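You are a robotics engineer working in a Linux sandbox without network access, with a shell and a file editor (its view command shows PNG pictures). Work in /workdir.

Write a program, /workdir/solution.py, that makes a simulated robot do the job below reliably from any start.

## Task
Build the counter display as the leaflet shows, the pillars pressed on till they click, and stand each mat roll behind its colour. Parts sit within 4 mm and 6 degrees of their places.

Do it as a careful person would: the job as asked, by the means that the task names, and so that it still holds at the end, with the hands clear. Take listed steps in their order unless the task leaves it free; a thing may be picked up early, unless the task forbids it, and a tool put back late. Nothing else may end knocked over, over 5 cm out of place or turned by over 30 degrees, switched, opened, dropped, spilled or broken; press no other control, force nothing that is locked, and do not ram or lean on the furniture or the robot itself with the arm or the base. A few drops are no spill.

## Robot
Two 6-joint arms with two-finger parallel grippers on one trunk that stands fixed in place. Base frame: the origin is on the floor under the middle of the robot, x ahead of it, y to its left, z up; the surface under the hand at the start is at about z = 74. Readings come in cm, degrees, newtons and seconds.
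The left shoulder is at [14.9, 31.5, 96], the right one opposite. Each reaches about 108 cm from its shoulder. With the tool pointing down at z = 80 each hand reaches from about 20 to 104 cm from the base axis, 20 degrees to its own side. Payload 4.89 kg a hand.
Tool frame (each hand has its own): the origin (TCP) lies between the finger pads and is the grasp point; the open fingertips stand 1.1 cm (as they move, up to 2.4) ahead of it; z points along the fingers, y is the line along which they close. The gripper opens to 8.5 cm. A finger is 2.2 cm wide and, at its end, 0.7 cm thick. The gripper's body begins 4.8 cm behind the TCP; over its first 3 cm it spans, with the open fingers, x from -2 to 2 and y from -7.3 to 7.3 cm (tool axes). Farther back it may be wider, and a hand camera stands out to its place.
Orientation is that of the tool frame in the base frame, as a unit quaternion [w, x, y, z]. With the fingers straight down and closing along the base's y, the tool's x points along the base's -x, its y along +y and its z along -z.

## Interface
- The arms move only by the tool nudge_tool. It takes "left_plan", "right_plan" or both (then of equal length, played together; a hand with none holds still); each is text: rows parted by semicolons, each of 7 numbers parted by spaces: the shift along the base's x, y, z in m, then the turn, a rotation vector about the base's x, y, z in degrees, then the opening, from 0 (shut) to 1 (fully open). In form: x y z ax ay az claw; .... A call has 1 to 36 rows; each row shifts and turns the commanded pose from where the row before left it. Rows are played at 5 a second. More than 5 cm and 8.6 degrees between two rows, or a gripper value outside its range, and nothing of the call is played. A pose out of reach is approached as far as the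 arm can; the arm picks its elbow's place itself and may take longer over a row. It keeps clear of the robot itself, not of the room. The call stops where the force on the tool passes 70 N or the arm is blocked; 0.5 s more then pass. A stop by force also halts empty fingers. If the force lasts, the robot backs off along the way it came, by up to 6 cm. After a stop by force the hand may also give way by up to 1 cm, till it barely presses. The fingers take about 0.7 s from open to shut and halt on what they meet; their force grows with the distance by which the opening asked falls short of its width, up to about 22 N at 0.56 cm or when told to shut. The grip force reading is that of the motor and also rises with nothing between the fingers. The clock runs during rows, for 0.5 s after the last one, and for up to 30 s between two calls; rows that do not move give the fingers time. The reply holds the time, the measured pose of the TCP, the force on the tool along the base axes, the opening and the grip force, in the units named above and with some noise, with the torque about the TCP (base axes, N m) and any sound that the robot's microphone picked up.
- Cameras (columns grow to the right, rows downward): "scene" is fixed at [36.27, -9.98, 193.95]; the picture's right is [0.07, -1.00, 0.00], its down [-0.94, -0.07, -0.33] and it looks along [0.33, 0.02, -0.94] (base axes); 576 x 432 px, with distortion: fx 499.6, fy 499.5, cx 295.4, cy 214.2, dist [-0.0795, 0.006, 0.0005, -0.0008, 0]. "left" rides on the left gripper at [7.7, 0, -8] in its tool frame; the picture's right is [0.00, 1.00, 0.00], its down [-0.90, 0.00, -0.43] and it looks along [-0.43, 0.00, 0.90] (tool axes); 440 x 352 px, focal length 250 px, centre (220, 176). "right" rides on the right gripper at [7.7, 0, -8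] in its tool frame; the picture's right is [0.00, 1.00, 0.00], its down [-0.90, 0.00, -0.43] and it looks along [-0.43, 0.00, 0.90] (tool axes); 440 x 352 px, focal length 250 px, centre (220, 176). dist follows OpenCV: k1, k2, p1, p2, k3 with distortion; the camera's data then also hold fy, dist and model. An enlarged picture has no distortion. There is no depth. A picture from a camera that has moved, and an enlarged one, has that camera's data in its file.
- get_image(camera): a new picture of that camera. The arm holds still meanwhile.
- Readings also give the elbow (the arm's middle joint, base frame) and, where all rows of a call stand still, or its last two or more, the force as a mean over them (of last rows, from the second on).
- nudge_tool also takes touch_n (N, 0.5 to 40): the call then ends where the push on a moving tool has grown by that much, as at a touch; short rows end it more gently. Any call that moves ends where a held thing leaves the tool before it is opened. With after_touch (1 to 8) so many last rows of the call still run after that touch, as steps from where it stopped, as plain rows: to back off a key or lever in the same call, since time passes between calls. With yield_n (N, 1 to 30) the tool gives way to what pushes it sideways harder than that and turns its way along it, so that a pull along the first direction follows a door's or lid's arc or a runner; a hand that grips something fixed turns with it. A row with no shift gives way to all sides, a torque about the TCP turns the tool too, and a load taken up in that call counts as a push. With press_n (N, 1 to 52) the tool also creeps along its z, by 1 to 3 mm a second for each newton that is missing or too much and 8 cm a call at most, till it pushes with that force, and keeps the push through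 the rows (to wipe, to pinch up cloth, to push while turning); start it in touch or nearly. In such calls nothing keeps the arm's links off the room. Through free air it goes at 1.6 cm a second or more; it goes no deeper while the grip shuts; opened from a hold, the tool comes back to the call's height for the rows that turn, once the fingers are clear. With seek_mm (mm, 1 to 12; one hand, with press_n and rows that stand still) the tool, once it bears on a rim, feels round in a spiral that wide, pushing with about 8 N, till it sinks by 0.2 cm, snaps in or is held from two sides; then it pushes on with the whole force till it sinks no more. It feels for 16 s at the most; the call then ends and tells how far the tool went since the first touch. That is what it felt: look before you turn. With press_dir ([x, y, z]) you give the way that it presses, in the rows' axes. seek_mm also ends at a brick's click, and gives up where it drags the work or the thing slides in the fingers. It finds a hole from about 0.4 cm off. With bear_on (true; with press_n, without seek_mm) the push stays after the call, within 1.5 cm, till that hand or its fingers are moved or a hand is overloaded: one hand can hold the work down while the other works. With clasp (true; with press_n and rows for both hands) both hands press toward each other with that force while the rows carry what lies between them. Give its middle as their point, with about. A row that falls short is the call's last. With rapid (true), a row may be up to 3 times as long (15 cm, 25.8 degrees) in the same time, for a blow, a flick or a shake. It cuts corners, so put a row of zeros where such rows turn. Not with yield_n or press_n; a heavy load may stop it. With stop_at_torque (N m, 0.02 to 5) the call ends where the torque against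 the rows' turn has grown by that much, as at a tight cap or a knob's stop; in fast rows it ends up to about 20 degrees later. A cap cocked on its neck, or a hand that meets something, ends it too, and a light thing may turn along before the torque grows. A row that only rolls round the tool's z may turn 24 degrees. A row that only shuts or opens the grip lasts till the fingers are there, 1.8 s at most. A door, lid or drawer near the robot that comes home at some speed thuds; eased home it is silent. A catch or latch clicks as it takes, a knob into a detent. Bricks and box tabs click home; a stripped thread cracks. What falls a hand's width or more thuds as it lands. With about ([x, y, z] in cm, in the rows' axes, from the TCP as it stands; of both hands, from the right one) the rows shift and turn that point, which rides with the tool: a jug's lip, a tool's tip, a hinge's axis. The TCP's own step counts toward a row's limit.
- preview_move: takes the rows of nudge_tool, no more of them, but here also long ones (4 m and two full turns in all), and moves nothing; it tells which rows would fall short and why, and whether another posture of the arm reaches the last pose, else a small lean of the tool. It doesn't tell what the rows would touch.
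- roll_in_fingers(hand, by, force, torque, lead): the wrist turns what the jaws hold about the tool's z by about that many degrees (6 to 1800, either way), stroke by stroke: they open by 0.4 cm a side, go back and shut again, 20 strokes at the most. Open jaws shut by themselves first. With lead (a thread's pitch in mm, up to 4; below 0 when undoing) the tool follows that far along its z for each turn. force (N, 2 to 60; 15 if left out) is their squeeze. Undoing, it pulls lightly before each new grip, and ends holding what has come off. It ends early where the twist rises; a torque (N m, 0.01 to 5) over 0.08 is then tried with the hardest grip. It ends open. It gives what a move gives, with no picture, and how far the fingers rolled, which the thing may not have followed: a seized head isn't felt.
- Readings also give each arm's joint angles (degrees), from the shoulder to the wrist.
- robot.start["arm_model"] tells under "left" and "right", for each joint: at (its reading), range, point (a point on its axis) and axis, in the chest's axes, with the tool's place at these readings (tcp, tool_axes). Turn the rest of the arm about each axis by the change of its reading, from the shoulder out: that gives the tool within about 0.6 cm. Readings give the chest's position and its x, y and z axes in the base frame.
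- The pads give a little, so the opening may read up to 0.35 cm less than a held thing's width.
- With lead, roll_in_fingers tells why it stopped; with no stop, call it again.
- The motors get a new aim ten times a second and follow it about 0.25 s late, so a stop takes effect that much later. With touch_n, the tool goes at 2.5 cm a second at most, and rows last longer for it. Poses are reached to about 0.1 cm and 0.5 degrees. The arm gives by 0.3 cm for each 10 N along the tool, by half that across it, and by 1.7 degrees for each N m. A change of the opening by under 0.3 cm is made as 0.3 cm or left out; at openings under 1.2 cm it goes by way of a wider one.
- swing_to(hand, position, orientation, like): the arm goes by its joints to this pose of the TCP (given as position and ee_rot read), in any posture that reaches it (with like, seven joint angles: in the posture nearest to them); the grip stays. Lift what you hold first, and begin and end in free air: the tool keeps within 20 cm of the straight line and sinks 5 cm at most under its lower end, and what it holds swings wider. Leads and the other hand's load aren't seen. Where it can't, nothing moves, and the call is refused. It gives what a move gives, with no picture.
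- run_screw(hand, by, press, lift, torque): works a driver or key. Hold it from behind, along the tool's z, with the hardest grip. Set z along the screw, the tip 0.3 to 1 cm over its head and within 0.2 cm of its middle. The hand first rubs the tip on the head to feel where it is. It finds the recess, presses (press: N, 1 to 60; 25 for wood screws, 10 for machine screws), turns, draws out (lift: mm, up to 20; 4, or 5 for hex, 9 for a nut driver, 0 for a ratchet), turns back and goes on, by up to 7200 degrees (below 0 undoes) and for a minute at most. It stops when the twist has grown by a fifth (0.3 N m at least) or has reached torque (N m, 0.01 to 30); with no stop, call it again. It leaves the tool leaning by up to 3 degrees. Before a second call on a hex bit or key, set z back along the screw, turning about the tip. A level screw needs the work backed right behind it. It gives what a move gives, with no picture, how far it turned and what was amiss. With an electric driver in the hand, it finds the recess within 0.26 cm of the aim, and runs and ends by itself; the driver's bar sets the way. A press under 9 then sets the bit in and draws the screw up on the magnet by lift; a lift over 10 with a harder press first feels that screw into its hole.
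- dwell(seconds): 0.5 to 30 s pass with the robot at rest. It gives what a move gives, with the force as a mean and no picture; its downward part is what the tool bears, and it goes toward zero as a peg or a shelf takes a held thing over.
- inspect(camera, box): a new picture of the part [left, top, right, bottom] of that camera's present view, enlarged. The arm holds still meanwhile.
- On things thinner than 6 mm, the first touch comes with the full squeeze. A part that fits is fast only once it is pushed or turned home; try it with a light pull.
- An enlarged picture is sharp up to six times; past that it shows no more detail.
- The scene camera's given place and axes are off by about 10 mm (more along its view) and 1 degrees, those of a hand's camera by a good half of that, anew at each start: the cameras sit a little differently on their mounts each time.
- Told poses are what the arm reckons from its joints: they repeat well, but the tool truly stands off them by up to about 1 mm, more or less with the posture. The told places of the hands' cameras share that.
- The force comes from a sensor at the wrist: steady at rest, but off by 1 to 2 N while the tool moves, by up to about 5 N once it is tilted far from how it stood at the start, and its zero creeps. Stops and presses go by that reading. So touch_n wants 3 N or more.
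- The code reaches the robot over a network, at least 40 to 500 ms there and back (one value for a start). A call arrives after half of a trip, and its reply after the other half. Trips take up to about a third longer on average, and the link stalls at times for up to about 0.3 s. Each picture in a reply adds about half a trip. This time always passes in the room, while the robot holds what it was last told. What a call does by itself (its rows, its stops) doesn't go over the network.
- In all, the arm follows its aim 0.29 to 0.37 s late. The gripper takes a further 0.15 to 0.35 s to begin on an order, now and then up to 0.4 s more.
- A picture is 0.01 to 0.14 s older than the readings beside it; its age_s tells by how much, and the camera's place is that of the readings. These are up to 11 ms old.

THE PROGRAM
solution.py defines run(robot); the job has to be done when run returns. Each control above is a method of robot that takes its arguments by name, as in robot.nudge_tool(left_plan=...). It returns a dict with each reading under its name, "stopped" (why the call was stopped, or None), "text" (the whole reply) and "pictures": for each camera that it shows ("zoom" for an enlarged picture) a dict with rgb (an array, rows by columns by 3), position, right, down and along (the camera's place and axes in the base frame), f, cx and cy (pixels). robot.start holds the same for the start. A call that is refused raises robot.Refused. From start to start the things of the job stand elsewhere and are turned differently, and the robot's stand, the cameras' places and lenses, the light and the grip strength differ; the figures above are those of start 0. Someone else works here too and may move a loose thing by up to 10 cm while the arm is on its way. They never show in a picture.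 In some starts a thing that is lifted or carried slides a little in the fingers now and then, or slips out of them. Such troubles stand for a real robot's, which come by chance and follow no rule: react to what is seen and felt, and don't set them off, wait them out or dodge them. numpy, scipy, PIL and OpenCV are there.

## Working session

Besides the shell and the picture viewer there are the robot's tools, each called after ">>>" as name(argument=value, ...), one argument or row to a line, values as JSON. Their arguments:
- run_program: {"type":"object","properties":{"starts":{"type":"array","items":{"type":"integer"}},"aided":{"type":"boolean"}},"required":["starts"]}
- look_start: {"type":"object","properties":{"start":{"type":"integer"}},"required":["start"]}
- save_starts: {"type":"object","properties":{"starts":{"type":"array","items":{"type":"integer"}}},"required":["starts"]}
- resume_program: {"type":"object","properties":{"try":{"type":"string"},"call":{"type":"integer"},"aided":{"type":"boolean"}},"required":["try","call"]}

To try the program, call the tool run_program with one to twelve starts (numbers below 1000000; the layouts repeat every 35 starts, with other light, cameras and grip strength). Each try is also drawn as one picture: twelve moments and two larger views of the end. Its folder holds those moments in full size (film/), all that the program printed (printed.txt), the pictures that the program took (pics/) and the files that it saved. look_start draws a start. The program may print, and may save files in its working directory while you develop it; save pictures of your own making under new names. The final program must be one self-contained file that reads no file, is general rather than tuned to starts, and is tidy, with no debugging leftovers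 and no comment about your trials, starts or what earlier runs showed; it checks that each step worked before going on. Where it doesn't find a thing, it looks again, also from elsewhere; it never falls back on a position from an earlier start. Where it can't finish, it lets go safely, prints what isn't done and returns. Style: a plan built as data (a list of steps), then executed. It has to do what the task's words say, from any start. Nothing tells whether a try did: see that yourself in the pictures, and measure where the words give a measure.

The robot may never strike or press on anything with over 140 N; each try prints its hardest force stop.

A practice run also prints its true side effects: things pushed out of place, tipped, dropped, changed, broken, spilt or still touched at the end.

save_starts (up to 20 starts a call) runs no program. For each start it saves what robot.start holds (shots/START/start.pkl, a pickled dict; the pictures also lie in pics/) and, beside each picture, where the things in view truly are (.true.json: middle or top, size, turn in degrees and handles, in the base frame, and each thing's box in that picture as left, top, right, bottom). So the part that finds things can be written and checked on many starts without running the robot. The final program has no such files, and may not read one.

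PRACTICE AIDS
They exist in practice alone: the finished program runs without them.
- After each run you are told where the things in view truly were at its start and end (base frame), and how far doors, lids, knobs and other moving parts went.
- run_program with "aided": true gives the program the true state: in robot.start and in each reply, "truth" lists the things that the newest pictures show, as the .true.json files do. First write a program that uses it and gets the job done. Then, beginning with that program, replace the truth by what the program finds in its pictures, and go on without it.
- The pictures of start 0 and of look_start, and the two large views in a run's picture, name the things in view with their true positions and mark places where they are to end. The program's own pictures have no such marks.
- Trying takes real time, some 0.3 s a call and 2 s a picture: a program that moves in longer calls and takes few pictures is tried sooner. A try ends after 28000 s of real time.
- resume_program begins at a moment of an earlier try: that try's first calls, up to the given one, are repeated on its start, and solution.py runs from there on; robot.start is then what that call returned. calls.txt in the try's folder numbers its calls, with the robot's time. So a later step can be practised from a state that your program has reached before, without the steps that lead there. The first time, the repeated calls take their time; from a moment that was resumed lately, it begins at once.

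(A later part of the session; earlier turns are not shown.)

View /workdir/v/a.png

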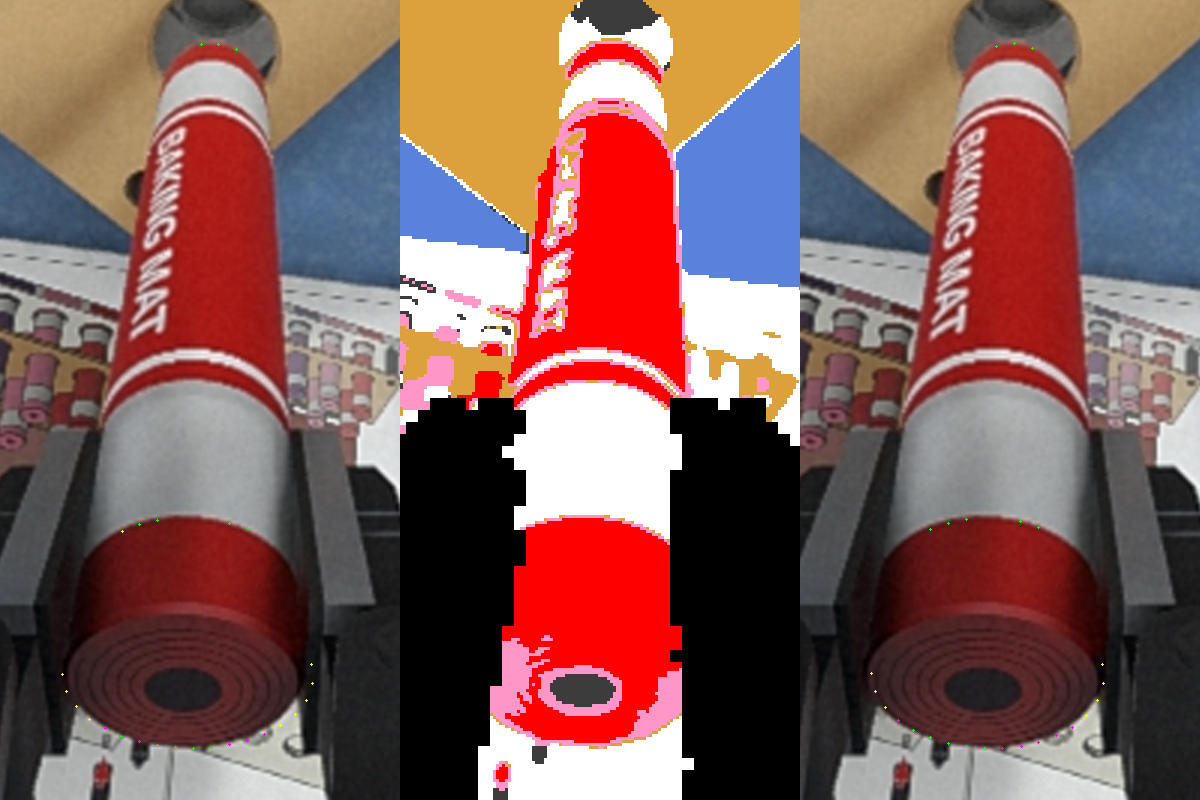

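```bash
cd /workdir && ls && wc -l src/*.py wrap.py && cat src/p1_geometry.py src/p2_things.py
```

```text
__pycache__
cal0.py
cal1.py
cal2.py
cal3.py
col0.py
col1.py
dev.py
e1.py
e2.py
e3.py
e4.py
e5.py
fit0.py
lay.py
lib0.py
mk.sh
mkdev.sh
mont.py
ov0.py
pics
runs
sheet.py
shots
show.py
solution.py
src
start0
t1.py
t10.py
t11.py
t12.py
t13.py
t2.py
t3.py
t4.py
t5.py
t6.py
t7.py
t8.py
t9.py
tab.py
truth.py
v
wrap.py
x0.npy
  157 src/p1_geometry.py
  116 src/p2_things.py
  341 src/p3_vision.py
  314 src/p4_motion.py
  197 src/p5_cell.py
  385 src/p6_job.py
   90 wrap.py
 1600 total
"""Builds the counter display: pillars, deck, mat rolls, header card.

Lengths are in cm, angles in degrees, poses are 4 x 4 matrices in the base frame.
"""
from dataclasses import dataclass, replace
from itertools import product

import cv2
import numpy as np
from scipy.spatial.distance import cdist
from scipy.spatial.transform import Rotation


class Trouble(Exception):
    """Something did not go as planned; the step looks again and tries anew."""


# ---------------------------------------------------------------- poses

def shift(x=0.0, y=0.0, z=0.0):
    pose = np.eye(4)
    pose[:3, 3] = x, y, z
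    return pose


def turn(x=0.0, y=0.0, z=0.0):
    pose = np.eye(4)
    pose[:3, :3] = cv2.Rodrigues(np.radians([float(x), float(y), float(z)]))[0]
    return pose


def offset(six):
    return shift(*six[:3]) @ turn(*six[3:])


def apply(pose, points):
    return np.asarray(points, float) @ pose[:3, :3].T + pose[:3, 3]


def placed(pose, position):
    pose = pose.copy()
    pose[:3, 3] = position
    return pose


def turn_between(a, b):
    return Rotation.from_matrix(b[:3, :3] @ a[:3, :3].T).as_rotvec(degrees=True)


def distance(a, b):
    return np.linalg.norm(a[:3, 3] - b[:3, 3])


def yaw_of(pose):
    return np.degrees(np.arctan2(pose[1, 0], pose[0, 0]))


def straight(a, b, step=2.0, sweep=6.0):
    """The poses after a, up to b, on the straight way."""
    way, angle = b[:3, 3] - a[:3, 3], turn_between(a, b)
    count = int(max(1, np.ceil(np.linalg.norm(way) / step), np.ceil(np.linalg.norm(angle) / sweep)))
    return [placed(turn(*angle * k / count) @ a, a[:3, 3] + way * k / count)
            for k in range(1, count + 1)]


inv = np.linalg.inv
UP = np.array([0.0, 0.0, 1.0])
DOWN = turn(y=180)


def pointing(heading, tilt, roll=0.0):
    """The tool with its fingers down, leaning by tilt towards heading."""
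    return turn(z=heading) @ turn(y=-tilt) @ DOWN @ turn(z=roll)


# ---------------------------------------------------------------- the robot's shape

SHOULDER = np.array([6.0, -42.0, 96.0])
UPPER_ARM, FOREARM, WRIST_SIDE, WRIST_LINK, HAND_LENGTH = 42.5, 39.2, 13.4, 10.0, 24.2
JOINT_LOW = np.array([-150.0, -80.0, 9.0, -60.0, 14.0, -171.0])
JOINT_HIGH = np.array([150.0, 108.0, 155.0, 265.0, 166.0, 171.0])
MIRROR = {"right": np.eye(4), "left": np.diag([1.0, -1.0, 1.0, 1.0])}
FULL_GAP = 8.5
CAMERA = shift(7.7, 0, -8) @ turn(y=-25.47) @ turn(z=90)


def solve_arm(side, tools):
    """Joint angles (NaN where out of reach) and the elbow and wrist points for tool poses."""
    mirror = MIRROR[side]
    tools = mirror @ np.reshape(tools, (-1, 4, 4)) @ mirror
    x, z = tools[:, :3, 0], tools[:, :3, 2]
    wrist = tools[:, :3, 3] - HAND_LENGTH * z - SHOULDER
    radius = np.hypot(wrist[:, 0], wrist[:, 1])
    heading = np.arctan2(wrist[:, 1], wrist[:, 0]) - np.arcsin(np.minimum(WRIST_SIDE / radius, 1))
    ahead = np.column_stack([np.cos(heading), np.sin(heading), 0 * heading])
    inward = np.cross(UP, ahead)
    pitch = np.arctan2((z * ahead).sum(1), -z[:, 2])
    link = np.cos(pitch)[:, None] * ahead + np.sin(pitch)[:, None] * UP
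    knuckle = wrist - WRIST_LINK * link
    out, up = (knuckle * ahead).sum(1), knuckle[:, 2]
    cosine = (out ** 2 + up ** 2 - UPPER_ARM ** 2 - FOREARM ** 2) / (2 * UPPER_ARM * FOREARM)
    bend = np.arccos(np.clip(cosine, -1, 1))
    lift = np.arctan2(out, up) - np.arctan2(FOREARM * np.sin(bend), UPPER_ARM + FOREARM * np.cos(bend))
    swing = np.arccos(np.clip((z * inward).sum(1), -1, 1))
    roll = np.arctan2(-(np.cross(link, x) * z).sum(1), -(link * x).sum(1))
    joints = np.degrees(np.column_stack([heading, lift, bend, pitch + lift + bend, swing, roll]))
    joints[((joints < JOINT_LOW) | (joints > JOINT_HIGH)).any(1)] = np.nan
    elbow = UPPER_ARM * (np.sin(lift)[:, None] * ahead + np.cos(lift)[:, None] * UP)
    points = np.stack([elbow, knuckle - WRIST_SIDE * inward, knuckle, wrist], 1) + SHOULDER
    return joints, points @ mirror[:3, :3]


def tool_at(side, joints):
    heading, lift, bend, wrist, swing, roll = joints
    tool = (shift(*SHOULDER) @ turn(z=heading) @ turn(y=lift) @ shift(z=UPPER_ARM)
            @ turn(y=bend) @ shift(0, WRIST_SIDE, FOREARM) @ turn(y=-wrist) @ shift(WRIST_LINK)
            @ turn(x=90 - swing) @ DOWN @ turn(z=roll) @ shift(z=HAND_LENGTH))
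    return MIRROR[side] @ tool @ MIRROR[side]


def reachable(side, tools):
    return np.isfinite(solve_arm(side, tools)[0][:, 0])


def fingertip(gap):
    """How far the fingertips stand ahead of the TCP."""
    return np.sqrt(5.72 ** 2 - (gap / 2 - 0.6) ** 2) - 3.29


def hand_balls(gap):
    """The hand as balls (x, y, z, radius) in the tool frame."""
    tip, pad = fingertip(gap), gap / 2
    finger = [(x, pad + y, tip, 0.0) for x in (-1.1, 0, 1.1) for y in (0, 0.7)]
    finger += [(x, pad + 0.65, tip - back, 0.65) for x in (-0.5, 0.5) for back in (1.0, 1.9, 2.8, 3.7)]
    joint = np.array([pad + 2.1, tip - 4.9])
    elbow = np.array([5.3 + 0.15 * gap, -6.2 - 0.25 * gap])
    links = [(pad + 1.0, tip - 4.5), joint, (2 * joint + elbow) / 3, (joint + 2 * elbow) / 3, elbow]
    finger += [(x, y, z, 1.0) for x in (-0.9, 0.9) for y, z in links]
    finger += [(0, 1.2, -6.7, 1.9), (0, 2.6, -8.8, 1.9), (-4.2, 0.7, -9.3, 1.5)]
    body = [(2.7 * np.cos(a), 2.7 * np.sin(a), -11.3, 1.3) for a in np.arange(8) * np.pi / 4]
    body += [(0, 0, z, 4.1) for z in (-14.0, -17.0, -20.5, -24.0, -26.5)]
    body += [(8.1, 0, -9.9, 2.1), (5.2, 0, -11.4, 1.0)]
    finger = np.array(finger, float)
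    return np.vstack([finger, finger * [1, -1, 1, 1], body])


def arm_balls(side, tools, carried):
    """Centres (one set for each pose) and radii of the balls that cover arm, hand and load."""
    tools = np.reshape(tools, (-1, 4, 4))
    elbow, first, second, third = solve_arm(side, tools)[1].transpose(1, 0, 2)
    links = [elbow + (first - elbow) * k for k in np.linspace(0.2, 1.0, 8)]
    links += [first + (second - first) * k for k in (-0.15, 0.35, 0.7, 1.0)]
    links += [second + (third - second) * k for k in (-0.25, 0.5)]
    hand = carried[:, :3] @ tools[:, :3, :3].transpose(0, 2, 1) + tools[:, None, :3, 3]
    return (np.concatenate([hand, np.stack(links, 1)], 1),
            np.r_[carried[:, 3], np.full(len(links), 4.8)])



# ---------------------------------------------------------------- the things

TABLE_TOP = 74.0
TABLE, FLOOR, WHITE, DARK, WOOD, RED, PINK, PURPLE = (1 << bit for bit in range(8))


@dataclass
class Solid:
    """A box, or a rod along z. Where it has colours, its outline is looked for in pictures."""
    pose: np.ndarray
    half: np.ndarray
    colours: int
    is_rod: bool = False
    taper: float = 1.0

    def corners(self):
        x, y, z = self.half
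        if self.is_rod:
            rim = circle(32) * self.half
        else:
            rim = np.array([(x, y, 0), (-x, y, 0), (-x, -y, 0), (x, -y, 0)])
        return apply(self.pose, np.vstack([rim - z * UP, self.taper * rim + z * UP]))

    def gap(self, points):
        """The signed distance of points from the surface."""
        local = np.abs((points - self.pose[:3, 3]) @ self.pose[:3, :3])
        if self.is_rod:
            local[..., 0], local[..., 1] = np.hypot(local[..., 0], local[..., 1]), 0
        over = local - self.half
        return np.linalg.norm(np.maximum(over, 0), axis=-1) + np.minimum(over.max(-1), 0)

    def entry(self, eye, points, margin):
        """Where the rays from the eye (0) through points (1) enter; infinite where they miss."""
        start = (eye - self.pose[:3, 3]) @ self.pose[:3, :3]
        way = (points - eye) @ self.pose[:3, :3] + 1e-9
        planes = np.stack([(sign * (self.half + margin) - start) / way for sign in (-1, 1)])
        near, far = planes.min(0).max(1), planes.max(0).min(1)
        hit = (near < far) & (far > 0)
        if self.is_rod:
            closest = np.clip(-(way[:, :2] @ start[:2]) / (way[:, :2] ** 2).sum(1), near, far)
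            hit &= np.hypot(*(start[:2] + closest[:, None] * way[:, :2]).T) < self.half[0] + margin
        return np.where(hit, near, np.inf)

    def balls(self):
        radius = self.half.min()
        axes = [np.linspace(-h, h, int(np.ceil(h)) + 1) for h in self.half - radius]
        centres = apply(self.pose, np.stack(np.meshgrid(*axes), -1).reshape(-1, 3))
        return np.column_stack([centres, np.full(len(centres), radius)])


def circle(count):
    angles = np.arange(count) * 2 * np.pi / count
    return np.column_stack([np.cos(angles), np.sin(angles), 0 * angles])


def block(length, width, low, high, colours=0, y=0.0):
    return Solid(shift(0, y, (low + high) / 2), np.array([length, width, high - low]) / 2, colours)


def rod(radius, low, high, colours=0, x=0.0, y=0.0):
    half = np.array([radius, radius, (high - low) / 2])
    return Solid(shift(x, y, (low + high) / 2), half, colours, True)


def leaf(side, colours=0):
    """One of the two boards of the leaflet's stand."""
    return Solid(shift(0, 4.75 * side, 13.25) @ turn(x=20 * side), np.array([21, 0.15, 14.1]), colours)


# Each thing's origin is the middle of its underside; its front is towards -y.
STUDS = [(x, y) for x in (-10.4, 10.4) for y in (-5.7, 5.7)]
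COLUMNS = {"red roll": -5.8, "pink roll": 0.0, "purple roll": 5.8}
ROWS = (-4.2, 1.6)
RECESSES = [(x, y) for x in COLUMNS.values() for y in ROWS]
SLOT = 5.7
SHAPES = {
    "base": [block(24, 15, 0, 2), block(24, 15, 1.99, 2, WHITE)] + [rod(0.4, 2, 3, 0, *at) for at in STUDS],
    "pillar": [rod(0.98, 0, 6, DARK), rod(0.49, 6, 6.8, DARK),
               replace(rod(0.49, 6.8, 7.1, DARK), taper=0.6)],
    "deck": [block(24, 15, 0, 0.6, WOOD), block(18.1, 1.5, 0.6, 2.6, WOOD, SLOT)],
    "card": [block(17, 0.4, 0, 15, WHITE | RED)] + [block(17, 0.02, 11, 15, RED, y) for y in (-0.2, 0.2)],
    "roll holder": [block(19, 12.8, 0, 3.2, WOOD)],
    "card holder": [block(20, 7, 0, 1.6), block(18.1, 1.5, 1.6, 3.4)],
    "table": [block(300, 300, -30, 0)],
    "unseen": [block(140, 70, 0, 17), block(140, 30, 0, 27, 0, 28)],
    "leaflet": [leaf(-1, WHITE), leaf(1), block(41, 18.5, 0, 0.4)],
    **{kind: [rod(1.6, 0, 15), rod(1.6, 0.15, 1.2, colour), rod(1.6, 3.75, 11.25, colour),
              rod(1.6, 13.8, 14.85, colour)] for kind, colour in zip(COLUMNS, (RED, PINK, PURPLE))},
}
HOLES = {"deck": [rod(1.78, 0, 0.45, WOOD, *at) for at in RECESSES]}


@dataclass(eq=False)
class Thing:
    kind: str
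    pose: np.ndarray
    squeeze: float = 1.0  # a roll gives between the fingers

    def solids(self, shapes=SHAPES):
        return [replace(solid, pose=self.pose @ solid.pose, half=solid.half * (1, self.squeeze, 1))
                for solid in shapes.get(self.kind, [])]

    def corners(self):
        return np.vstack([solid.corners() for solid in self.solids()])

    def middle(self):
        return self.solids()[0].pose[:3, 3]

    def gap(self, points):
        return np.min([solid.gap(points) for solid in self.solids()], axis=0)


THE_TABLE = Thing("table", shift(90, 0, TABLE_TOP))
UNSEEN = Thing("unseen", shift(90, 0, TABLE_TOP) @ turn(z=-90))  # where things may stand before a look
```

```bash
cd /workdir && cat src/p3_vision.py
```

```text
# ---------------------------------------------------------------- pictures

TABLE_COLOUR = np.array([120, 150, 180], np.float32)
HUES = [(TABLE, -0.22, 0.18), (FLOOR, -0.27, -0.21), (WHITE, 0.02, -0.03), (WOOD, 0.22, -0.32),
        (RED, 1.0, -0.08), (PINK, 0.45, 0.13), (PURPLE, 0.4, 0.45), (PURPLE, 0.8, 0.7)]


def white_balance(colour, usual):
    """The gains that give the table its known colour; the usual ones where it hardly shows."""
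    red, green, blue = colour.transpose(2, 0, 1)
    table = (blue > 1.2 * red) & (blue > 1.07 * green) & (green > 1.06 * red) & (blue > 80)
    return TABLE_COLOUR / np.median(colour[table], axis=0) if table.mean() > 0.15 else usual


def colour_labels(colour):
    red, green, blue = np.log(colour + 6).transpose(2, 0, 1)
    misfit = [(red - green - a) ** 2 + (blue - green - b) ** 2 for _, a, b in HUES]
    labels = np.array([hue[0] for hue in HUES], np.uint8)[np.argmin(misfit, axis=0)]
    light, blueness = colour.mean(2), blue - red
    labels[(labels == WHITE) & (blueness > 0.08) & (light < 215)] = TABLE
    labels[(labels & (WHITE | TABLE) > 0) & (light < 112 - 115 * blueness.clip(0, 0.5))] = DARK
    return labels


class Picture:
    """A hand camera's picture: its colours, their labels and the camera's pose."""

    def __init__(self, shot, pose, gains):
        self.pose, self.focal = pose, shot["f"]
        self.centre = np.array([shot["cx"], shot["cy"]]) - 0.5
        self.size = np.array(shot["rgb"].shape[1::-1])
        colour = cv2.GaussianBlur(np.float32(shot["rgb"]), (0, 0), 0.7)
        self.gains = white_balance(colour, gains)
        self.colour = colour * self.gains
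        self.labels = colour_labels(self.colour)

    def project(self, points):
        local = (points - self.pose[:3, 3]) @ self.pose[:3, :3]
        depth = np.maximum(local[..., 2], 0.5)
        return self.focal * local[..., :2] / depth[..., None] + self.centre, depth

    def read(self, image, pixels, mode=cv2.INTER_NEAREST):
        return cv2.remap(image, np.float32(pixels), None, mode, borderValue=0)

    def blot(self, balls, margin):
        """Takes the labels off what these balls cover."""
        centres = apply(inv(self.pose), balls[:, :3])
        ahead = (centres[:, 2] > 0) & (np.linalg.norm(centres, axis=1) > balls[:, 3] + 3)
        centres, radii = centres[ahead], balls[ahead, 3] + margin
        columns, rows = np.meshgrid(*(np.arange(1.5, length, 4) for length in self.size))
        rays = np.dstack([columns - self.centre[0], rows - self.centre[1], 0 * rows + self.focal])
        along = rays / np.linalg.norm(rays, axis=2, keepdims=True) @ centres.T
        covered = np.uint8(((centres ** 2).sum(1) - along ** 2 < radii ** 2).any(2))
        self.labels[cv2.resize(covered, self.size.tolist(), interpolation=cv2.INTER_NEAREST) > 0] = 0

    def labels_without(self, solids):
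        labels = self.labels.copy()
        for solid in solids:
            pixels, depth = self.project(solid.corners())
            if depth.min() > 1:
                hull = cv2.convexHull(np.int32(pixels + 0.5))
                cv2.fillConvexPoly(labels, hull, 0)
                cv2.polylines(labels, [hull], True, 0, 3)
        return labels


# ---------------------------------------------------------------- searching the table

CELL = 0.5
GRID = np.stack(np.meshgrid(np.arange(48, 135, CELL), np.arange(-66, 66, CELL), indexing="ij"), -1)


def at_height(flat, height):
    return np.concatenate([flat, np.full(flat.shape[:-1] + (1,), TABLE_TOP + height)], -1)


def evidence(pictures, known, height, colours):
    """For each place at this height, how many pictures show: anything, these colours, others."""
    masks = [solid for thing in known for solid in thing.solids()
             if (solid.colours or colours) & colours or solid.corners()[:, 2].max() > TABLE_TOP + height + 1]
    points = at_height(GRID, height)
    labels = np.stack([p.read(p.labels_without(masks), p.project(points)[0]) for p in pictures])
    shown = (labels > 0, labels & colours > 0, (labels > 0) & (labels & (colours | FLOOR) == 0))
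    return [np.float32(count.sum(0)) for count in shown]


def mean_over(region, counts):
    return cv2.filter2D(counts, -1, np.float32(region / region.sum()), borderType=cv2.BORDER_CONSTANT)


def table_share(pictures, known, width):
    """For each place, how much of a square this wide around it shows the bare table."""
    seen, table, _ = evidence(pictures, known, 0.0, TABLE)
    square = np.ones((int(width / CELL) | 1,) * 2)
    return mean_over(square, table / np.maximum(seen, 1)) / (mean_over(square, seen.clip(0, 1)) + 0.1)


def search(pictures, known, kind, rest, layers, yaws):
    """The best place for a thing that rests so: its sections filled, their surroundings not."""
    reach = int((np.linalg.norm(Thing(kind, rest).corners()[:, :2], axis=1).max() + 2) / CELL)
    steps = np.arange(-reach, reach + 1) * CELL
    window = np.stack(np.meshgrid(steps, steps, indexing="ij"), -1)
    counts = [evidence(pictures, known, *layer) for layer in layers]
    on_table = table_share(pictures, known, 12 + 2 * reach * CELL) > 0.3
    best = (-np.inf, None)
    for yaw in yaws:
        thing, total = Thing(kind, shift(z=TABLE_TOP) @ turn(z=yaw) @ rest), 0
        for (height, _), (seen, alike, other) in zip(layers, counts):
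            points = at_height(window, height)
            gap = thing.gap(points)
            for hole in thing.solids(HOLES):
                off_centre = np.linalg.norm((points - hole.pose[:3, 3])[..., :2], axis=-1)
                gap = np.maximum(gap, hole.half[0] - off_centre)
            inside, around = gap < 0.1, (gap > 0.4) & (gap < 1.4)
            filled = mean_over(inside, alike) / (mean_over(inside, seen) + 0.4)
            clear = (mean_over(around, other) + 0.1) / (mean_over(around, seen) + 0.2)
            total = total + on_table * filled * clear / len(layers)
        cell = np.unravel_index(total.argmax(), total.shape)
        if total[cell] > best[0]:
            best = total[cell], Thing(kind, shift(*GRID[cell]) @ thing.pose)
    return best


# ---------------------------------------------------------------- fitting outlines

def outline(picture, solid):
    """Points on a solid's outline and the outward directions there in the picture."""
    corners = solid.corners()
    pixels, depth = picture.project(corners)
    if depth.min() < 1:
        return np.zeros((0, 3)), np.zeros((0, 2))
    first = cv2.convexHull(np.float32(pixels), returnPoints=False)[:, 0]
    second = np.roll(first, -1)
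    sides = pixels[second] - pixels[first]
    lengths = np.hypot(*sides.T) + 1e-9
    ends = np.cumsum(lengths)
    along = np.linspace(0, ends[-1], int(np.clip(ends[-1] / 6, 20, 800)), endpoint=False)
    side = np.searchsorted(ends, along)
    left = ((ends[side] - along) / lengths[side])[:, None]
    points = corners[first[side]] * left + corners[second[side]] * (1 - left)
    return points, (sides[:, ::-1] * [1, -1] / lengths[:, None])[side]


def hole_outline(picture, hole):
    """Points on the rim of what shows through a hole, and the directions into it."""
    corners = hole.corners()
    rims = picture.project(corners)[0].reshape(2, -1, 2)
    tangents = (np.roll(rims, -1, 1) - np.roll(rims, 1, 1)).reshape(-1, 2)
    normals = tangents[:, ::-1] * [1, -1] / (np.hypot(*tangents.T)[:, None] + 1e-9)
    normals *= np.sign((normals * (rims.mean(1, keepdims=True) - rims).reshape(-1, 2)).sum(1))[:, None]
    eye, local = apply(inv(hole.pose), picture.pose[:3, 3]), apply(inv(hole.pose), corners)
    opposite = local + (eye - local) * (2 * local[:, 2:] / (local[:, 2:] - eye[2]))
    shows = np.hypot(*opposite[:, :2].T) < hole.half[0]
    return corners[shows], normals[shows]


def expected_edges(picture, thing, scene):
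    """The points of a thing's outline that should show: point, direction and inner colours."""
    eye, parts = picture.pose[:3, 3], []
    own = thing.solids()
    around = [solid for other in scene if other is not thing for solid in other.solids()]
    rims = [(s, s, *outline(picture, s)) for s in own if s.colours]
    rims += [(own[0], hole, *hole_outline(picture, hole)) for hole in thing.solids(HOLES)]
    for owner, rim, points, normals in rims:
        pixels = picture.project(points)[0]
        inside = ((pixels > 3) & (pixels < picture.size - 4)).all(1)
        parts += [np.column_stack([points, normals, np.full((len(points), 2), [
            rim.colours, next(k for k, s in enumerate(own) if s is owner)])])[inside]]
    edges = np.vstack(parts)
    edges = edges[::len(edges) // 400 + 1]
    points, normals, colours, owners = edges[:, :3], edges[:, 3:5], np.uint8(edges[:, 5]), edges[:, 6]
    pixels, depth = picture.project(points)
    beside = points + (normals @ picture.pose[:3, :2].T) * (3 * depth / picture.focal)[:, None]
    shows = np.ones(len(points), bool)
    for k, solid in enumerate(own + around):
        hidden = solid.entry(eye, points, -0.06 if k < len(own) else 0.1) < 1 - 0.3 / depth
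        alike = np.isfinite(solid.entry(eye, beside, 0)) & (colours & solid.colours == solid.colours)
        shows &= (owners == k) | ~(hidden | (alike & (solid.colours > 0)))
    return points[shows], normals[shows], colours[shows]


def measure_edges(picture, points, normals, colours, span):
    """How many pixels outward of each point its edge lies: NaN if none, nothing if unseen."""
    pixels, depth = picture.project(points)
    reach = np.maximum(span * picture.focal / depth, 2.0)
    steps = np.arange(-int(2 * reach.max()) - 6, int(2 * reach.max()) + 7) / 2
    lines = pixels[:, None] + steps[:, None] * normals[:, None]
    across = (normals[:, ::-1] * [1, -1])[:, None]
    profile = sum(picture.read(picture.colour, lines + k * across, cv2.INTER_LINEAR) for k in (-1, 0, 1))
    labels = picture.read(picture.labels, lines)
    change = (profile[:, 6:-4] - profile[:, 4:-6]) / 3
    tint = profile[:, :-10] / (np.linalg.norm(profile[:, :-10], axis=2, keepdims=True) + 1)
    slope = np.linalg.norm(change - 0.78 * tint * (change * tint).sum(2, keepdims=True), axis=2)
    inner, outer = labels[:, :-10], labels[:, 10:]
    steps = steps[5:-5]
    step_out = (inner & colours[:, None] > 0) & (outer & colours[:, None] == 0) & (outer > 0)
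    # The pillars mirror their surroundings and the base's sides are white too: there the shade tells.
    light = np.log(profile[..., 2] + 1)
    drop = (light[:, :-10] - light[:, 10:]) * (outer > 0)
    dimmed = (np.maximum.accumulate(light, 1) - light)[:, :-10] > 0.12
    dark, white = colours[:, None] == DARK, colours[:, None] == WHITE
    step_out |= dark & (inner & (DARK | TABLE | WHITE) > 0) & (drop < -0.14)
    step_out |= white & (inner == WHITE) & (drop > 0.08)
    step_out &= ~(white & dimmed)
    peak = (slope >= np.roll(slope, 1, 1)) & (slope >= np.roll(slope, -1, 1)) & (slope > 3)
    merit = np.sqrt(slope) * step_out * peak * np.maximum(1 - (steps / reach[:, None]) ** 2, 0)
    best, row = merit.argmax(1).clip(1, len(steps) - 2), np.arange(len(points))
    before, top, after = (slope[row, best + k] for k in (-1, 0, 1))
    offsets = steps[best] + 0.25 * (before - after) / np.minimum(before - 2 * top + after, -1e-6)
    middle = len(steps) // 2
    seen = (inner[:, middle] > 0) & (outer[:, middle] > 0)
    return np.where(merit[row, best] > 0, offsets, np.nan), seen


class Freedom:
    """One unknown motion that things or cameras share, each about its own pivot."""

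    def __init__(self, movers, spread, pivots=None):
        self.movers, self.spread = movers, np.array(spread, float)
        pivots = pivots or [mover.pose for mover in movers]
        self.pivots = [inv(mover.pose) @ pivot for mover, pivot in zip(movers, pivots)]
        self.amount = np.zeros(6)

    def effect(self, mover, points, pulls):
        if mover not in self.movers:
            return np.zeros((len(points), 6))
        frame = mover.pose @ self.pivots[self.movers.index(mover)]
        twist = np.radians(np.cross(points - frame[:3, 3], pulls))
        return np.hstack([pulls @ frame[:3, :3], twist @ frame[:3, :3]]) * self.spread

    def move(self, amount):
        self.amount += amount
        for mover, pivot in zip(self.movers, self.pivots):
            mover.pose = mover.pose @ pivot @ offset(amount * self.spread) @ inv(pivot)


def sliding(things, spread=2.0, lift=0.0):
    """The freedom of things that may shift and turn together on the table."""
    pivot = shift(*things[0].middle())
    return Freedom(things, [spread, spread, lift, 0, 0, 8 * spread], [pivot] * len(things))


def fit(pictures, things, freedoms, scene, spans):
    """Moves things and cameras within their freedoms till the outlines lie on the edges seen."""
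    for span in spans:
        effects, errors, weights = [np.zeros((0, 6 * len(freedoms)))], [np.zeros(0)], [np.zeros(0)]
        for picture, thing in product(pictures, things):
            points, normals, colours = expected_edges(picture, thing, scene)
            if len(points) < 5:
                continue
            offsets = measure_edges(picture, points, normals, colours, span)[0]
            found = np.isfinite(offsets)
            points, normals, offsets = points[found], normals[found], offsets[found]
            pixels, depth = picture.project(points)
            slant = -((pixels - picture.centre) * normals).sum(1) / picture.focal
            pulls = np.column_stack([normals, slant]) @ picture.pose[:3, :3].T
            noise = np.hypot(0.4 * depth / picture.focal, max(0.015, (span - 0.2) / 4))
            effect = np.hstack([f.effect(thing, points, pulls) - f.effect(picture, points, pulls)
                                for f in freedoms])
            effects.append(effect / noise[:, None])
            errors.append(offsets * depth / picture.focal / noise)
            weights.append(np.full(len(points), min(1, 30 / (len(points) + 1))))
        effect, error, weight = np.vstack(effects), np.concatenate(errors), np.concatenate(weights)
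        moved = np.concatenate([f.amount for f in freedoms])
        step = np.zeros(len(moved))
        for tolerance in (8, 4, 2, 1.5, 1.5):
            trusted = effect.T * weight / (1 + ((error - effect @ step) / tolerance) ** 2) ** 2
            step = np.linalg.solve(trusted @ effect + np.eye(len(step)), trusted @ error - moved)
        for freedom, amount in zip(freedoms, step.reshape(-1, 6)):
            freedom.move(amount)


def support(pictures, things, scene, span=0.15):
    """The share of the things' outlines that is seen where it is expected."""
    found = expected = 0
    for picture, thing in product(pictures, things):
        points, normals, colours = expected_edges(picture, thing, scene)
        if len(points):
            offsets, seen = measure_edges(picture, points, normals, colours, span)
            found, expected = found + np.isfinite(offsets[seen]).sum(), expected + seen.sum()
    return found / (expected + 5)


# ---------------------------------------------------------------- finding things

ALL_ROUND, HALF_ROUND = np.arange(0, 360, 6), np.arange(0, 180, 6)
ROUGH, FINE = (1.2, 0.8, 0.5, 0.3), (0.5, 0.3, 0.2, 0.15)


def lying(radius, length):
    return shift(-length / 2, 0, radius) @ turn(y=90)


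# For each kind the ways it may rest: its pose, the sections that give it away, the turns to try.
RESTS = {
    "base": [(np.eye(4), [(1.8, WHITE)], HALF_ROUND)],
    "deck": [(np.eye(4), [(0.5, WOOD)], ALL_ROUND)],
    "roll holder": [(np.eye(4), [(3.0, WOOD)], HALF_ROUND)],
    "card": [(shift(z=1.6), [(13.1, RED), (16.1, RED)], np.arange(-180, 0, 4))],
    "leaflet": [(np.eye(4), [(0.3, WHITE | WOOD | PINK | RED)], np.arange(-126, -53, 4))],
    "pillar": [(np.eye(4), [(h, DARK) for h in (1.0, 3.0, 5.5)], [0]),
               (lying(1.0, 7.0), [(1.0, DARK)], np.arange(0, 360, 12))],
    **{kind: [(shift(z=0.6), [(15.4, colour)], [0]),
              (lying(1.6, 15.0), [(1.6, colour | WHITE)], np.arange(0, 180, 8))]
       for kind, colour in zip(COLUMNS, (RED, PINK, PURPLE))},
}


def reversed_rod(rod):
    """The same rod, turned end for end on the spot."""
    pivot = shift(*rod.middle())
    return Thing(rod.kind, pivot @ turn(z=180) @ inv(pivot) @ rod.pose)


def find(kind, pictures, known, rests=None):
    """The thing of this kind that the pictures show best besides the known ones, and how well."""
    found = []
    for rest in rests or RESTS[kind]:
        score, thing = search(pictures, known, kind, *rest)
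        for guess in [thing, reversed_rod(thing)] if kind == "pillar" else [thing]:
            vague = (4, 3, 2) if kind == "leaflet" else ()
            fit(pictures, [guess], [sliding([guess], 4.0)], known, vague + ROUGH)
            found.append((score * support(pictures, [guess], known, 0.2), guess))
    return max(found, key=lambda candidate: candidate[0])


def face_front(base, pictures):
    """Turns the model of the base so that its recesses lie where their rims show."""
    rims = np.vstack([1.7 * circle(24) + (x, y, 1.9) for x, y in RECESSES])

    def brightness(pose):
        values = []
        for picture in pictures:
            pixels = picture.project(apply(pose, rims)[None])[0]
            light = picture.read(picture.colour, pixels, cv2.INTER_LINEAR).mean(2)
            values.append(light[picture.read(picture.labels, pixels) & (WHITE | DARK) > 0])
        return np.concatenate(values).mean()

    base.pose = min(base.pose, base.pose @ turn(z=180), key=brightness)
```

```bash
cd /workdir && cat src/p4_motion.py
```

```text
# ---------------------------------------------------------------- the arms

def camera_pose(shot):
    pose = shift(*shot["position"])
    axes = np.column_stack([shot["right"], shot["down"], shot["along"]])
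    pose[:3, :3] = Rotation.from_matrix(axes).as_matrix()
    return pose


class Arm:
    """One arm: its readings, its camera and what it holds."""

    def __init__(self, robot, side):
        self.robot, self.side = robot, side
        self.load, self.in_hand = None, None
        self.grip, self.origin = None, None  # which grip the load is held with, and where it was
        self.heard = ""
        self.mount, self.hand_margin = np.eye(4), 0.7
        self.gains = np.ones(3, np.float32)
        self.read(robot.start)
        self.opening = self.gap
        told_tool = camera_pose(robot.start["pictures"][side]) @ inv(CAMERA)
        self.camera_shift = shift(*self.tool[:3, 3] - told_tool[:3, 3])

    def read(self, reply):
        w, x, y, z = reply[self.side + "_ee_rot"]
        tool = shift(*reply[self.side + "_position"])
        tool[:3, :3] = Rotation.from_quat([x, y, z, w]).as_matrix()
        self.set_tool(tool)
        self.gap = reply[self.side + "_finger_gap"]
        self.heard += str(reply.get("heard") or "")

    def set_tool(self, tool):
        self.tool = tool
        if self.load:
            self.load.pose = tool @ self.in_hand

    def hold(self, thing):
        self.load = thing
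        self.in_hand = inv(self.tool) @ thing.pose if thing else None

    def holds(self, part):
        width = HANDLING[part.kind].width
        return max(width - 0.6, 0.15) < self.gap < width + 0.4

    def check_load(self):
        if self.load and not self.holds(self.load):
            raise Trouble(f"the {self.load.kind} has slipped out of the fingers")

    def carried(self):
        """The balls of hand and load in the tool frame."""
        load = Thing(self.load.kind, self.in_hand).solids()[:2] if self.load else []
        return np.vstack([hand_balls(self.gap)] + [solid.balls() for solid in load])

    def balls(self, tool=None):
        centres, radii = arm_balls(self.side, self.tool if tool is None else tool, self.carried())
        return np.nan_to_num(np.column_stack([centres[0], radii]))

    def play(self, poses, opening=None, **options):
        """Goes through these poses; tells whether the motion was stopped on the way."""
        self.opening = self.opening if opening is None else opening
        claw = min(self.opening / FULL_GAP, 1)
        rows = [" ".join(f"{value:.5f}" for value in (*(b - a)[:3, 3] / 100, *turn_between(a, b), claw))
                for a, b in zip([self.tool] + poses, poses)]
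        for first in range(0, len(rows), 36):
            plan = {self.side + "_plan": "; ".join(rows[first:first + 36])}
            reply = self.robot.nudge_tool(**plan, **options)
            self.read(reply)
            self.check_load()
            if reply["stopped"]:
                return True
        return False

    def go(self, goal, step=2.0):
        if self.play(straight(self.tool, goal, step) + [goal]):
            raise Trouble("the arm was stopped")

    def feel(self, goal, force, step=0.5):
        """Goes straight on till the goal or a touch; tells whether it touched."""
        return self.play(straight(self.tool, goal, step), touch_n=force)

    def set_opening(self, opening):
        self.play([self.tool], opening)

    def picture(self, around=None):
        """A picture of the hand's camera, enlarged around these points if any are given."""
        if around is None:
            shot = self.robot.get_image(camera=self.side)["pictures"][self.side]
        else:
            shot = self.robot.inspect(camera=self.side, box=self.box_around(around))["pictures"]["zoom"]
        camera = self.camera_shift @ camera_pose(shot)
        self.set_tool(camera @ inv(CAMERA))
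        picture = Picture(shot, camera @ self.mount, self.gains)
        hand = hand_balls(self.gap)
        picture.blot(np.column_stack([apply(self.tool, hand[:, :3]), hand[:, 3]]), self.hand_margin)
        self.gains = picture.gains
        return picture

    def box_around(self, points):
        whole = self.robot.start["pictures"][self.side]
        size = np.array(whole["rgb"].shape[1::-1])
        local = apply(inv(self.tool @ CAMERA @ self.mount), points)
        pixels = whole["f"] * local[:, :2] / np.maximum(local[:, 2:], 1) + (whole["cx"], whole["cy"])
        low, high = (pixels.min(0) - 12).clip(0, size), (pixels.max(0) + 12).clip(0, size)
        extent = size * np.clip(((high - low) / size).max(), 0.2, 1)
        corner = ((low + high - extent) / 2).clip(0, size - extent)
        return [int(value) for value in (*corner, *(corner + extent))]


# ---------------------------------------------------------------- keeping clear

FAR = 4.0


def clearance(side, tools, carried, things, other_arm=None):
    """For each tool pose the least gap to the things and the other arm; -inf if out of reach."""
    tools = np.reshape(tools, (-1, 4, 4))
    gaps, within = np.full(len(tools), -np.inf), reachable(side, tools)
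    if not within.any():
        return gaps
    centres, radii = arm_balls(side, tools[within], carried)
    radii = np.broadcast_to(radii, centres.shape[:2])
    least = np.full(radii.shape, FAR)
    for thing in things:
        corners = thing.corners()
        low, high = corners.min(0), corners.max(0)
        near = (np.abs(centres - (low + high) / 2) < (high - low) / 2 + radii[..., None] + FAR).all(-1)
        if near.any():
            least[near] = np.minimum(least[near], thing.gap(centres[near]) - radii[near])
    if other_arm is not None:
        apart = cdist(centres.reshape(-1, 3), other_arm[:, :3]) - other_arm[:, 3]
        least = np.minimum(least, apart.min(1).reshape(least.shape) - radii - 2)
    gaps[within] = least.min(1)
    return gaps


def strain(side, tools):
    """A cost that grows as the joints near their limits."""
    joints = solve_arm(side, tools)[0]
    margin = np.minimum(joints - JOINT_LOW, JOINT_HIGH - joints)
    return np.nan_to_num((np.maximum(1 - margin / 20, 0) ** 2).sum(1), nan=np.inf)


def joint_way(side, start, goal):
    """The poses after start on the way by the joints, each within one row of the last."""
    first, last = solve_arm(side, [start, goal])[0]
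    count = int(np.abs(last - first).max() / 8) + 1
    while True:
        way = [tool_at(side, first + (last - first) * k / count) for k in range(1, count)] + [goal]
        longest = max(max(distance(a, b) / 4.4, np.linalg.norm(turn_between(a, b)) / 8)
                      for a, b in zip([start] + way, way))
        if longest <= 1:
            return way
        count = int(count * longest) + 1


def route(side, start, goal, gaps):
    """A way of one row per pose from start to goal, judged by the function gaps."""
    shoulder, first = apply(MIRROR[side], SHOULDER), []

    def exits(end):
        inward = (shoulder - end[:3, 3]) * [1, 1, 0]
        inward /= np.linalg.norm(inward)
        needed, found = min(gaps([end])[0] - 0.1, 1.0), []
        for up in (0, 3, 6, 10, 14, 19, 25, 32):
            for back in (0, 7, 16, 28):
                for early in (0, 0.5) if up and back else (0,):
                    corner, via = shift(z=up * early) @ end, shift(*up * UP + back * inward) @ end
                    way = straight(end, corner, 3) * bool(early) + straight(corner, via, 3)
                    if gaps([via])[0] > 2 and gaps(way).min() > needed:
                        found.append((up + 1.2 * back, way if up or back else []))
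                        break
        return found

    if not reachable(side, start)[0]:
        near = [start @ offset(sign * size * row) for size in (1, 2.5, 4) for sign in (-1, 1)
                for row in np.diag([1, 1, 1, 2, 2, 2])]
        start = max(near, key=lambda tool: gaps([tool])[0])
        first = [start]
    if not reachable(side, [start, goal]).all():
        raise Trouble("the pose is out of reach")
    outs, ins = exits(start), exits(goal)
    pairs = sorted(((a + b, out, into) for a, out in outs for b, into in ins), key=lambda pair: pair[0])
    for _, out, into in pairs[:60] + pairs[60::7]:
        leave, arrive = ([start] + out)[-1], ([goal] + into)[-1]
        way = joint_way(side, leave, arrive)
        if gaps(way).min() > 2:
            return first + out + out[-1:] + way + ([goal] + into)[::-1]
    raise Trouble("no free way")


def viewpoints(side, point, away):
    """Tool poses whose camera sees this point, clear of the fingers, from so far away."""
    heading = np.degrees(np.arctan2(*(point - apply(MIRROR[side], SHOULDER))[1::-1]))
    turns = [pointing(heading + aside, tilt, roll) for tilt in (0, 15, 30, 45)
             for aside in ((-45, 0, 45) if tilt else (0,)) for roll in range(-180, 180, 20)]
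    sight = apply(CAMERA, np.array([0, -0.14, 0.99]) * away)
    return np.array([placed(tool, point - tool[:3, :3] @ sight) for tool in turns])


# ---------------------------------------------------------------- choosing grips

APPROACH = 5.0


@dataclass
class Handling:
    """How a kind of part is gripped. A grip is a cost and the tool's pose on the part."""
    width: float
    opening: float
    twins: list
    grips: list


def grip(point, tilt, ahead, heading=0):
    """The tool, leaning by tilt, with this point of the part so far ahead of its TCP."""
    return shift(*point) @ pointing(heading, tilt) @ shift(z=-ahead)


def tip_grip(height, tilt, radius):
    """A grip with the fingertips' corners only, as a rod that lies on the table needs it."""
    sine, cosine = np.sin(np.radians(abs(tilt))), np.cos(np.radians(tilt))
    return grip((0, 0, height), tilt, fingertip(2 * radius) - (radius - 0.17 - 1.1 * cosine) / sine)


def either_way(*tilts):
    return sorted({sign * tilt for tilt in tilts for sign in (1, -1)})


ABOUT_AXIS = [turn(z=angle) for angle in range(0, 360, 15)]
ROLL_HANDLING = Handling(
    3.2, 4.7, ABOUT_AXIS + [twin @ shift(z=15) @ turn(x=180) for twin in ABOUT_AXIS],
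    [(abs(tilt) / 30 + cost, grip((0, 0, height), tilt, ahead)) for tilt in either_way(0, 15, 30, 45)
     for cost, height, ahead in ((0, 13.0, 0.8), (0.4, 13.8, 1.3))]
    + [(3 + tilt / 100, tip_grip(11.5, tilt, 1.6)) for tilt in either_way(45, 60)])
HANDLING = {
    "pillar": Handling(
        2.0, 3.8, ABOUT_AXIS,
        [(abs(tilt) / 30, grip((0, 0, 4.4), tilt, 0.7)) for tilt in either_way(0, 15, 30, 45)]
        + [(2 + abs(tilt) / 40, tip_grip(4.2, tilt, 1.0)) for tilt in either_way(45, 55, 65)]),
    "deck": Handling(
        1.5, 3.6, [np.eye(4)],
        [(abs(tilt) / 25 + abs(x) / 3,
          grip((x, SLOT, 0.8 + 1.1 * np.sin(np.radians(abs(tilt)))), tilt, fingertip(1.5), heading))
         for x in either_way(0, 3) for tilt in either_way(0, 15, 30, 45) for heading in (0, 180)]),
    "card": Handling(
        0.4, 4.0, [np.eye(4), turn(z=180)],
        [(abs(tilt) / 40 + abs(x) / 6, grip((x, 0, 13.3), tilt, 0.9, heading))
         for x in either_way(0, 3.5, 6.5) for tilt in either_way(0, 20, 40, 55, 70) for heading in (0, 180)]),
    **dict.fromkeys(COLUMNS, ROLL_HANDLING),
}
SKEWS = either_way(0, 6, 12, 17, 22)


def rise_to_free(thing, things):
    """How far a thing must go straight up to be clear of the others."""
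    balls = np.vstack([solid.balls() for solid in thing.solids()[:2]])
    for rise in np.arange(2, 20, 0.5):
        points = balls[:, :3] + rise * UP
        if min((other.gap(points) - balls[:, 3]).min() for other in things) > 0.9:
            break
    return rise


class Stance:
    """A part at a place, and what it costs to grip it or let it go there."""

    def __init__(self, part, things, headroom=0.0, skews=(0,)):
        self.part, self.things, self.skews = part, things, skews
        self.handling = HANDLING[part.kind]
        self.rise = rise_to_free(part, things)
        self.lift = self.rise + headroom
        self.known = {}

    def best(self, side, number):
        """The cost and the tool's pose for one of the part's grips, in its best variant."""
        if (side, number) not in self.known:
            hold = self.handling.grips[number][1]
            pivot = self.part.pose @ shift(*hold[:3, 3])
            skewed = [pivot @ turn(z=skew) @ inv(pivot) for skew in self.skews]
            tools = np.array([s @ self.part.pose @ twin @ hold for s in skewed for twin in self.handling.twins])
            costs = np.repeat(np.abs(self.skews) / 5, len(self.handling.twins)) + self.costs(side, tools)
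            self.known[side, number] = costs.min(), tools[costs.argmin()]
        return self.known[side, number]

    def costs(self, side, tools):
        raised = shift(z=self.lift) @ tools
        costs = 2 * strain(side, tools) + strain(side, raised) + np.where(tools[:, 2, 2] < -0.2, 0, np.inf)
        able = np.isfinite(costs)
        if able.any():
            hand = hand_balls(self.handling.opening)
            near = [tools[able] @ shift(z=-back) for back in (0, 1.5, 3, APPROACH)]
            above = [shift(z=self.lift * share) @ tools[able] for share in (0.3, 0.6, 1)]
            own = clearance(side, near, hand, [self.part, THE_TABLE]).reshape(4, -1).min(0)
            gaps = clearance(side, near + above, hand, self.things).reshape(7, -1).min(0)
            roll = solve_arm(side, tools[able])[0][:, 5]
            costs[able] += np.where((own > 0.15) & (gaps > 0.2), 3 * np.maximum(1 - gaps, 0) + np.abs(roll) / 400, np.inf)
        return costs


def choose_grip(source, target):
    """The cheapest way to carry a part with one grip: cost, side, grip number."""
    best = (np.inf, None, None)
    grips = source.handling.grips
    for number in np.argsort([cost for cost, _ in grips]):
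        for side in MIRROR:
            cost = grips[number][0]
            for stance in (source, target):
                cost += stance.best(side, number)[0] if cost < best[0] else 0
            if cost < best[0]:
                best = (cost, side, number)
    return best
```

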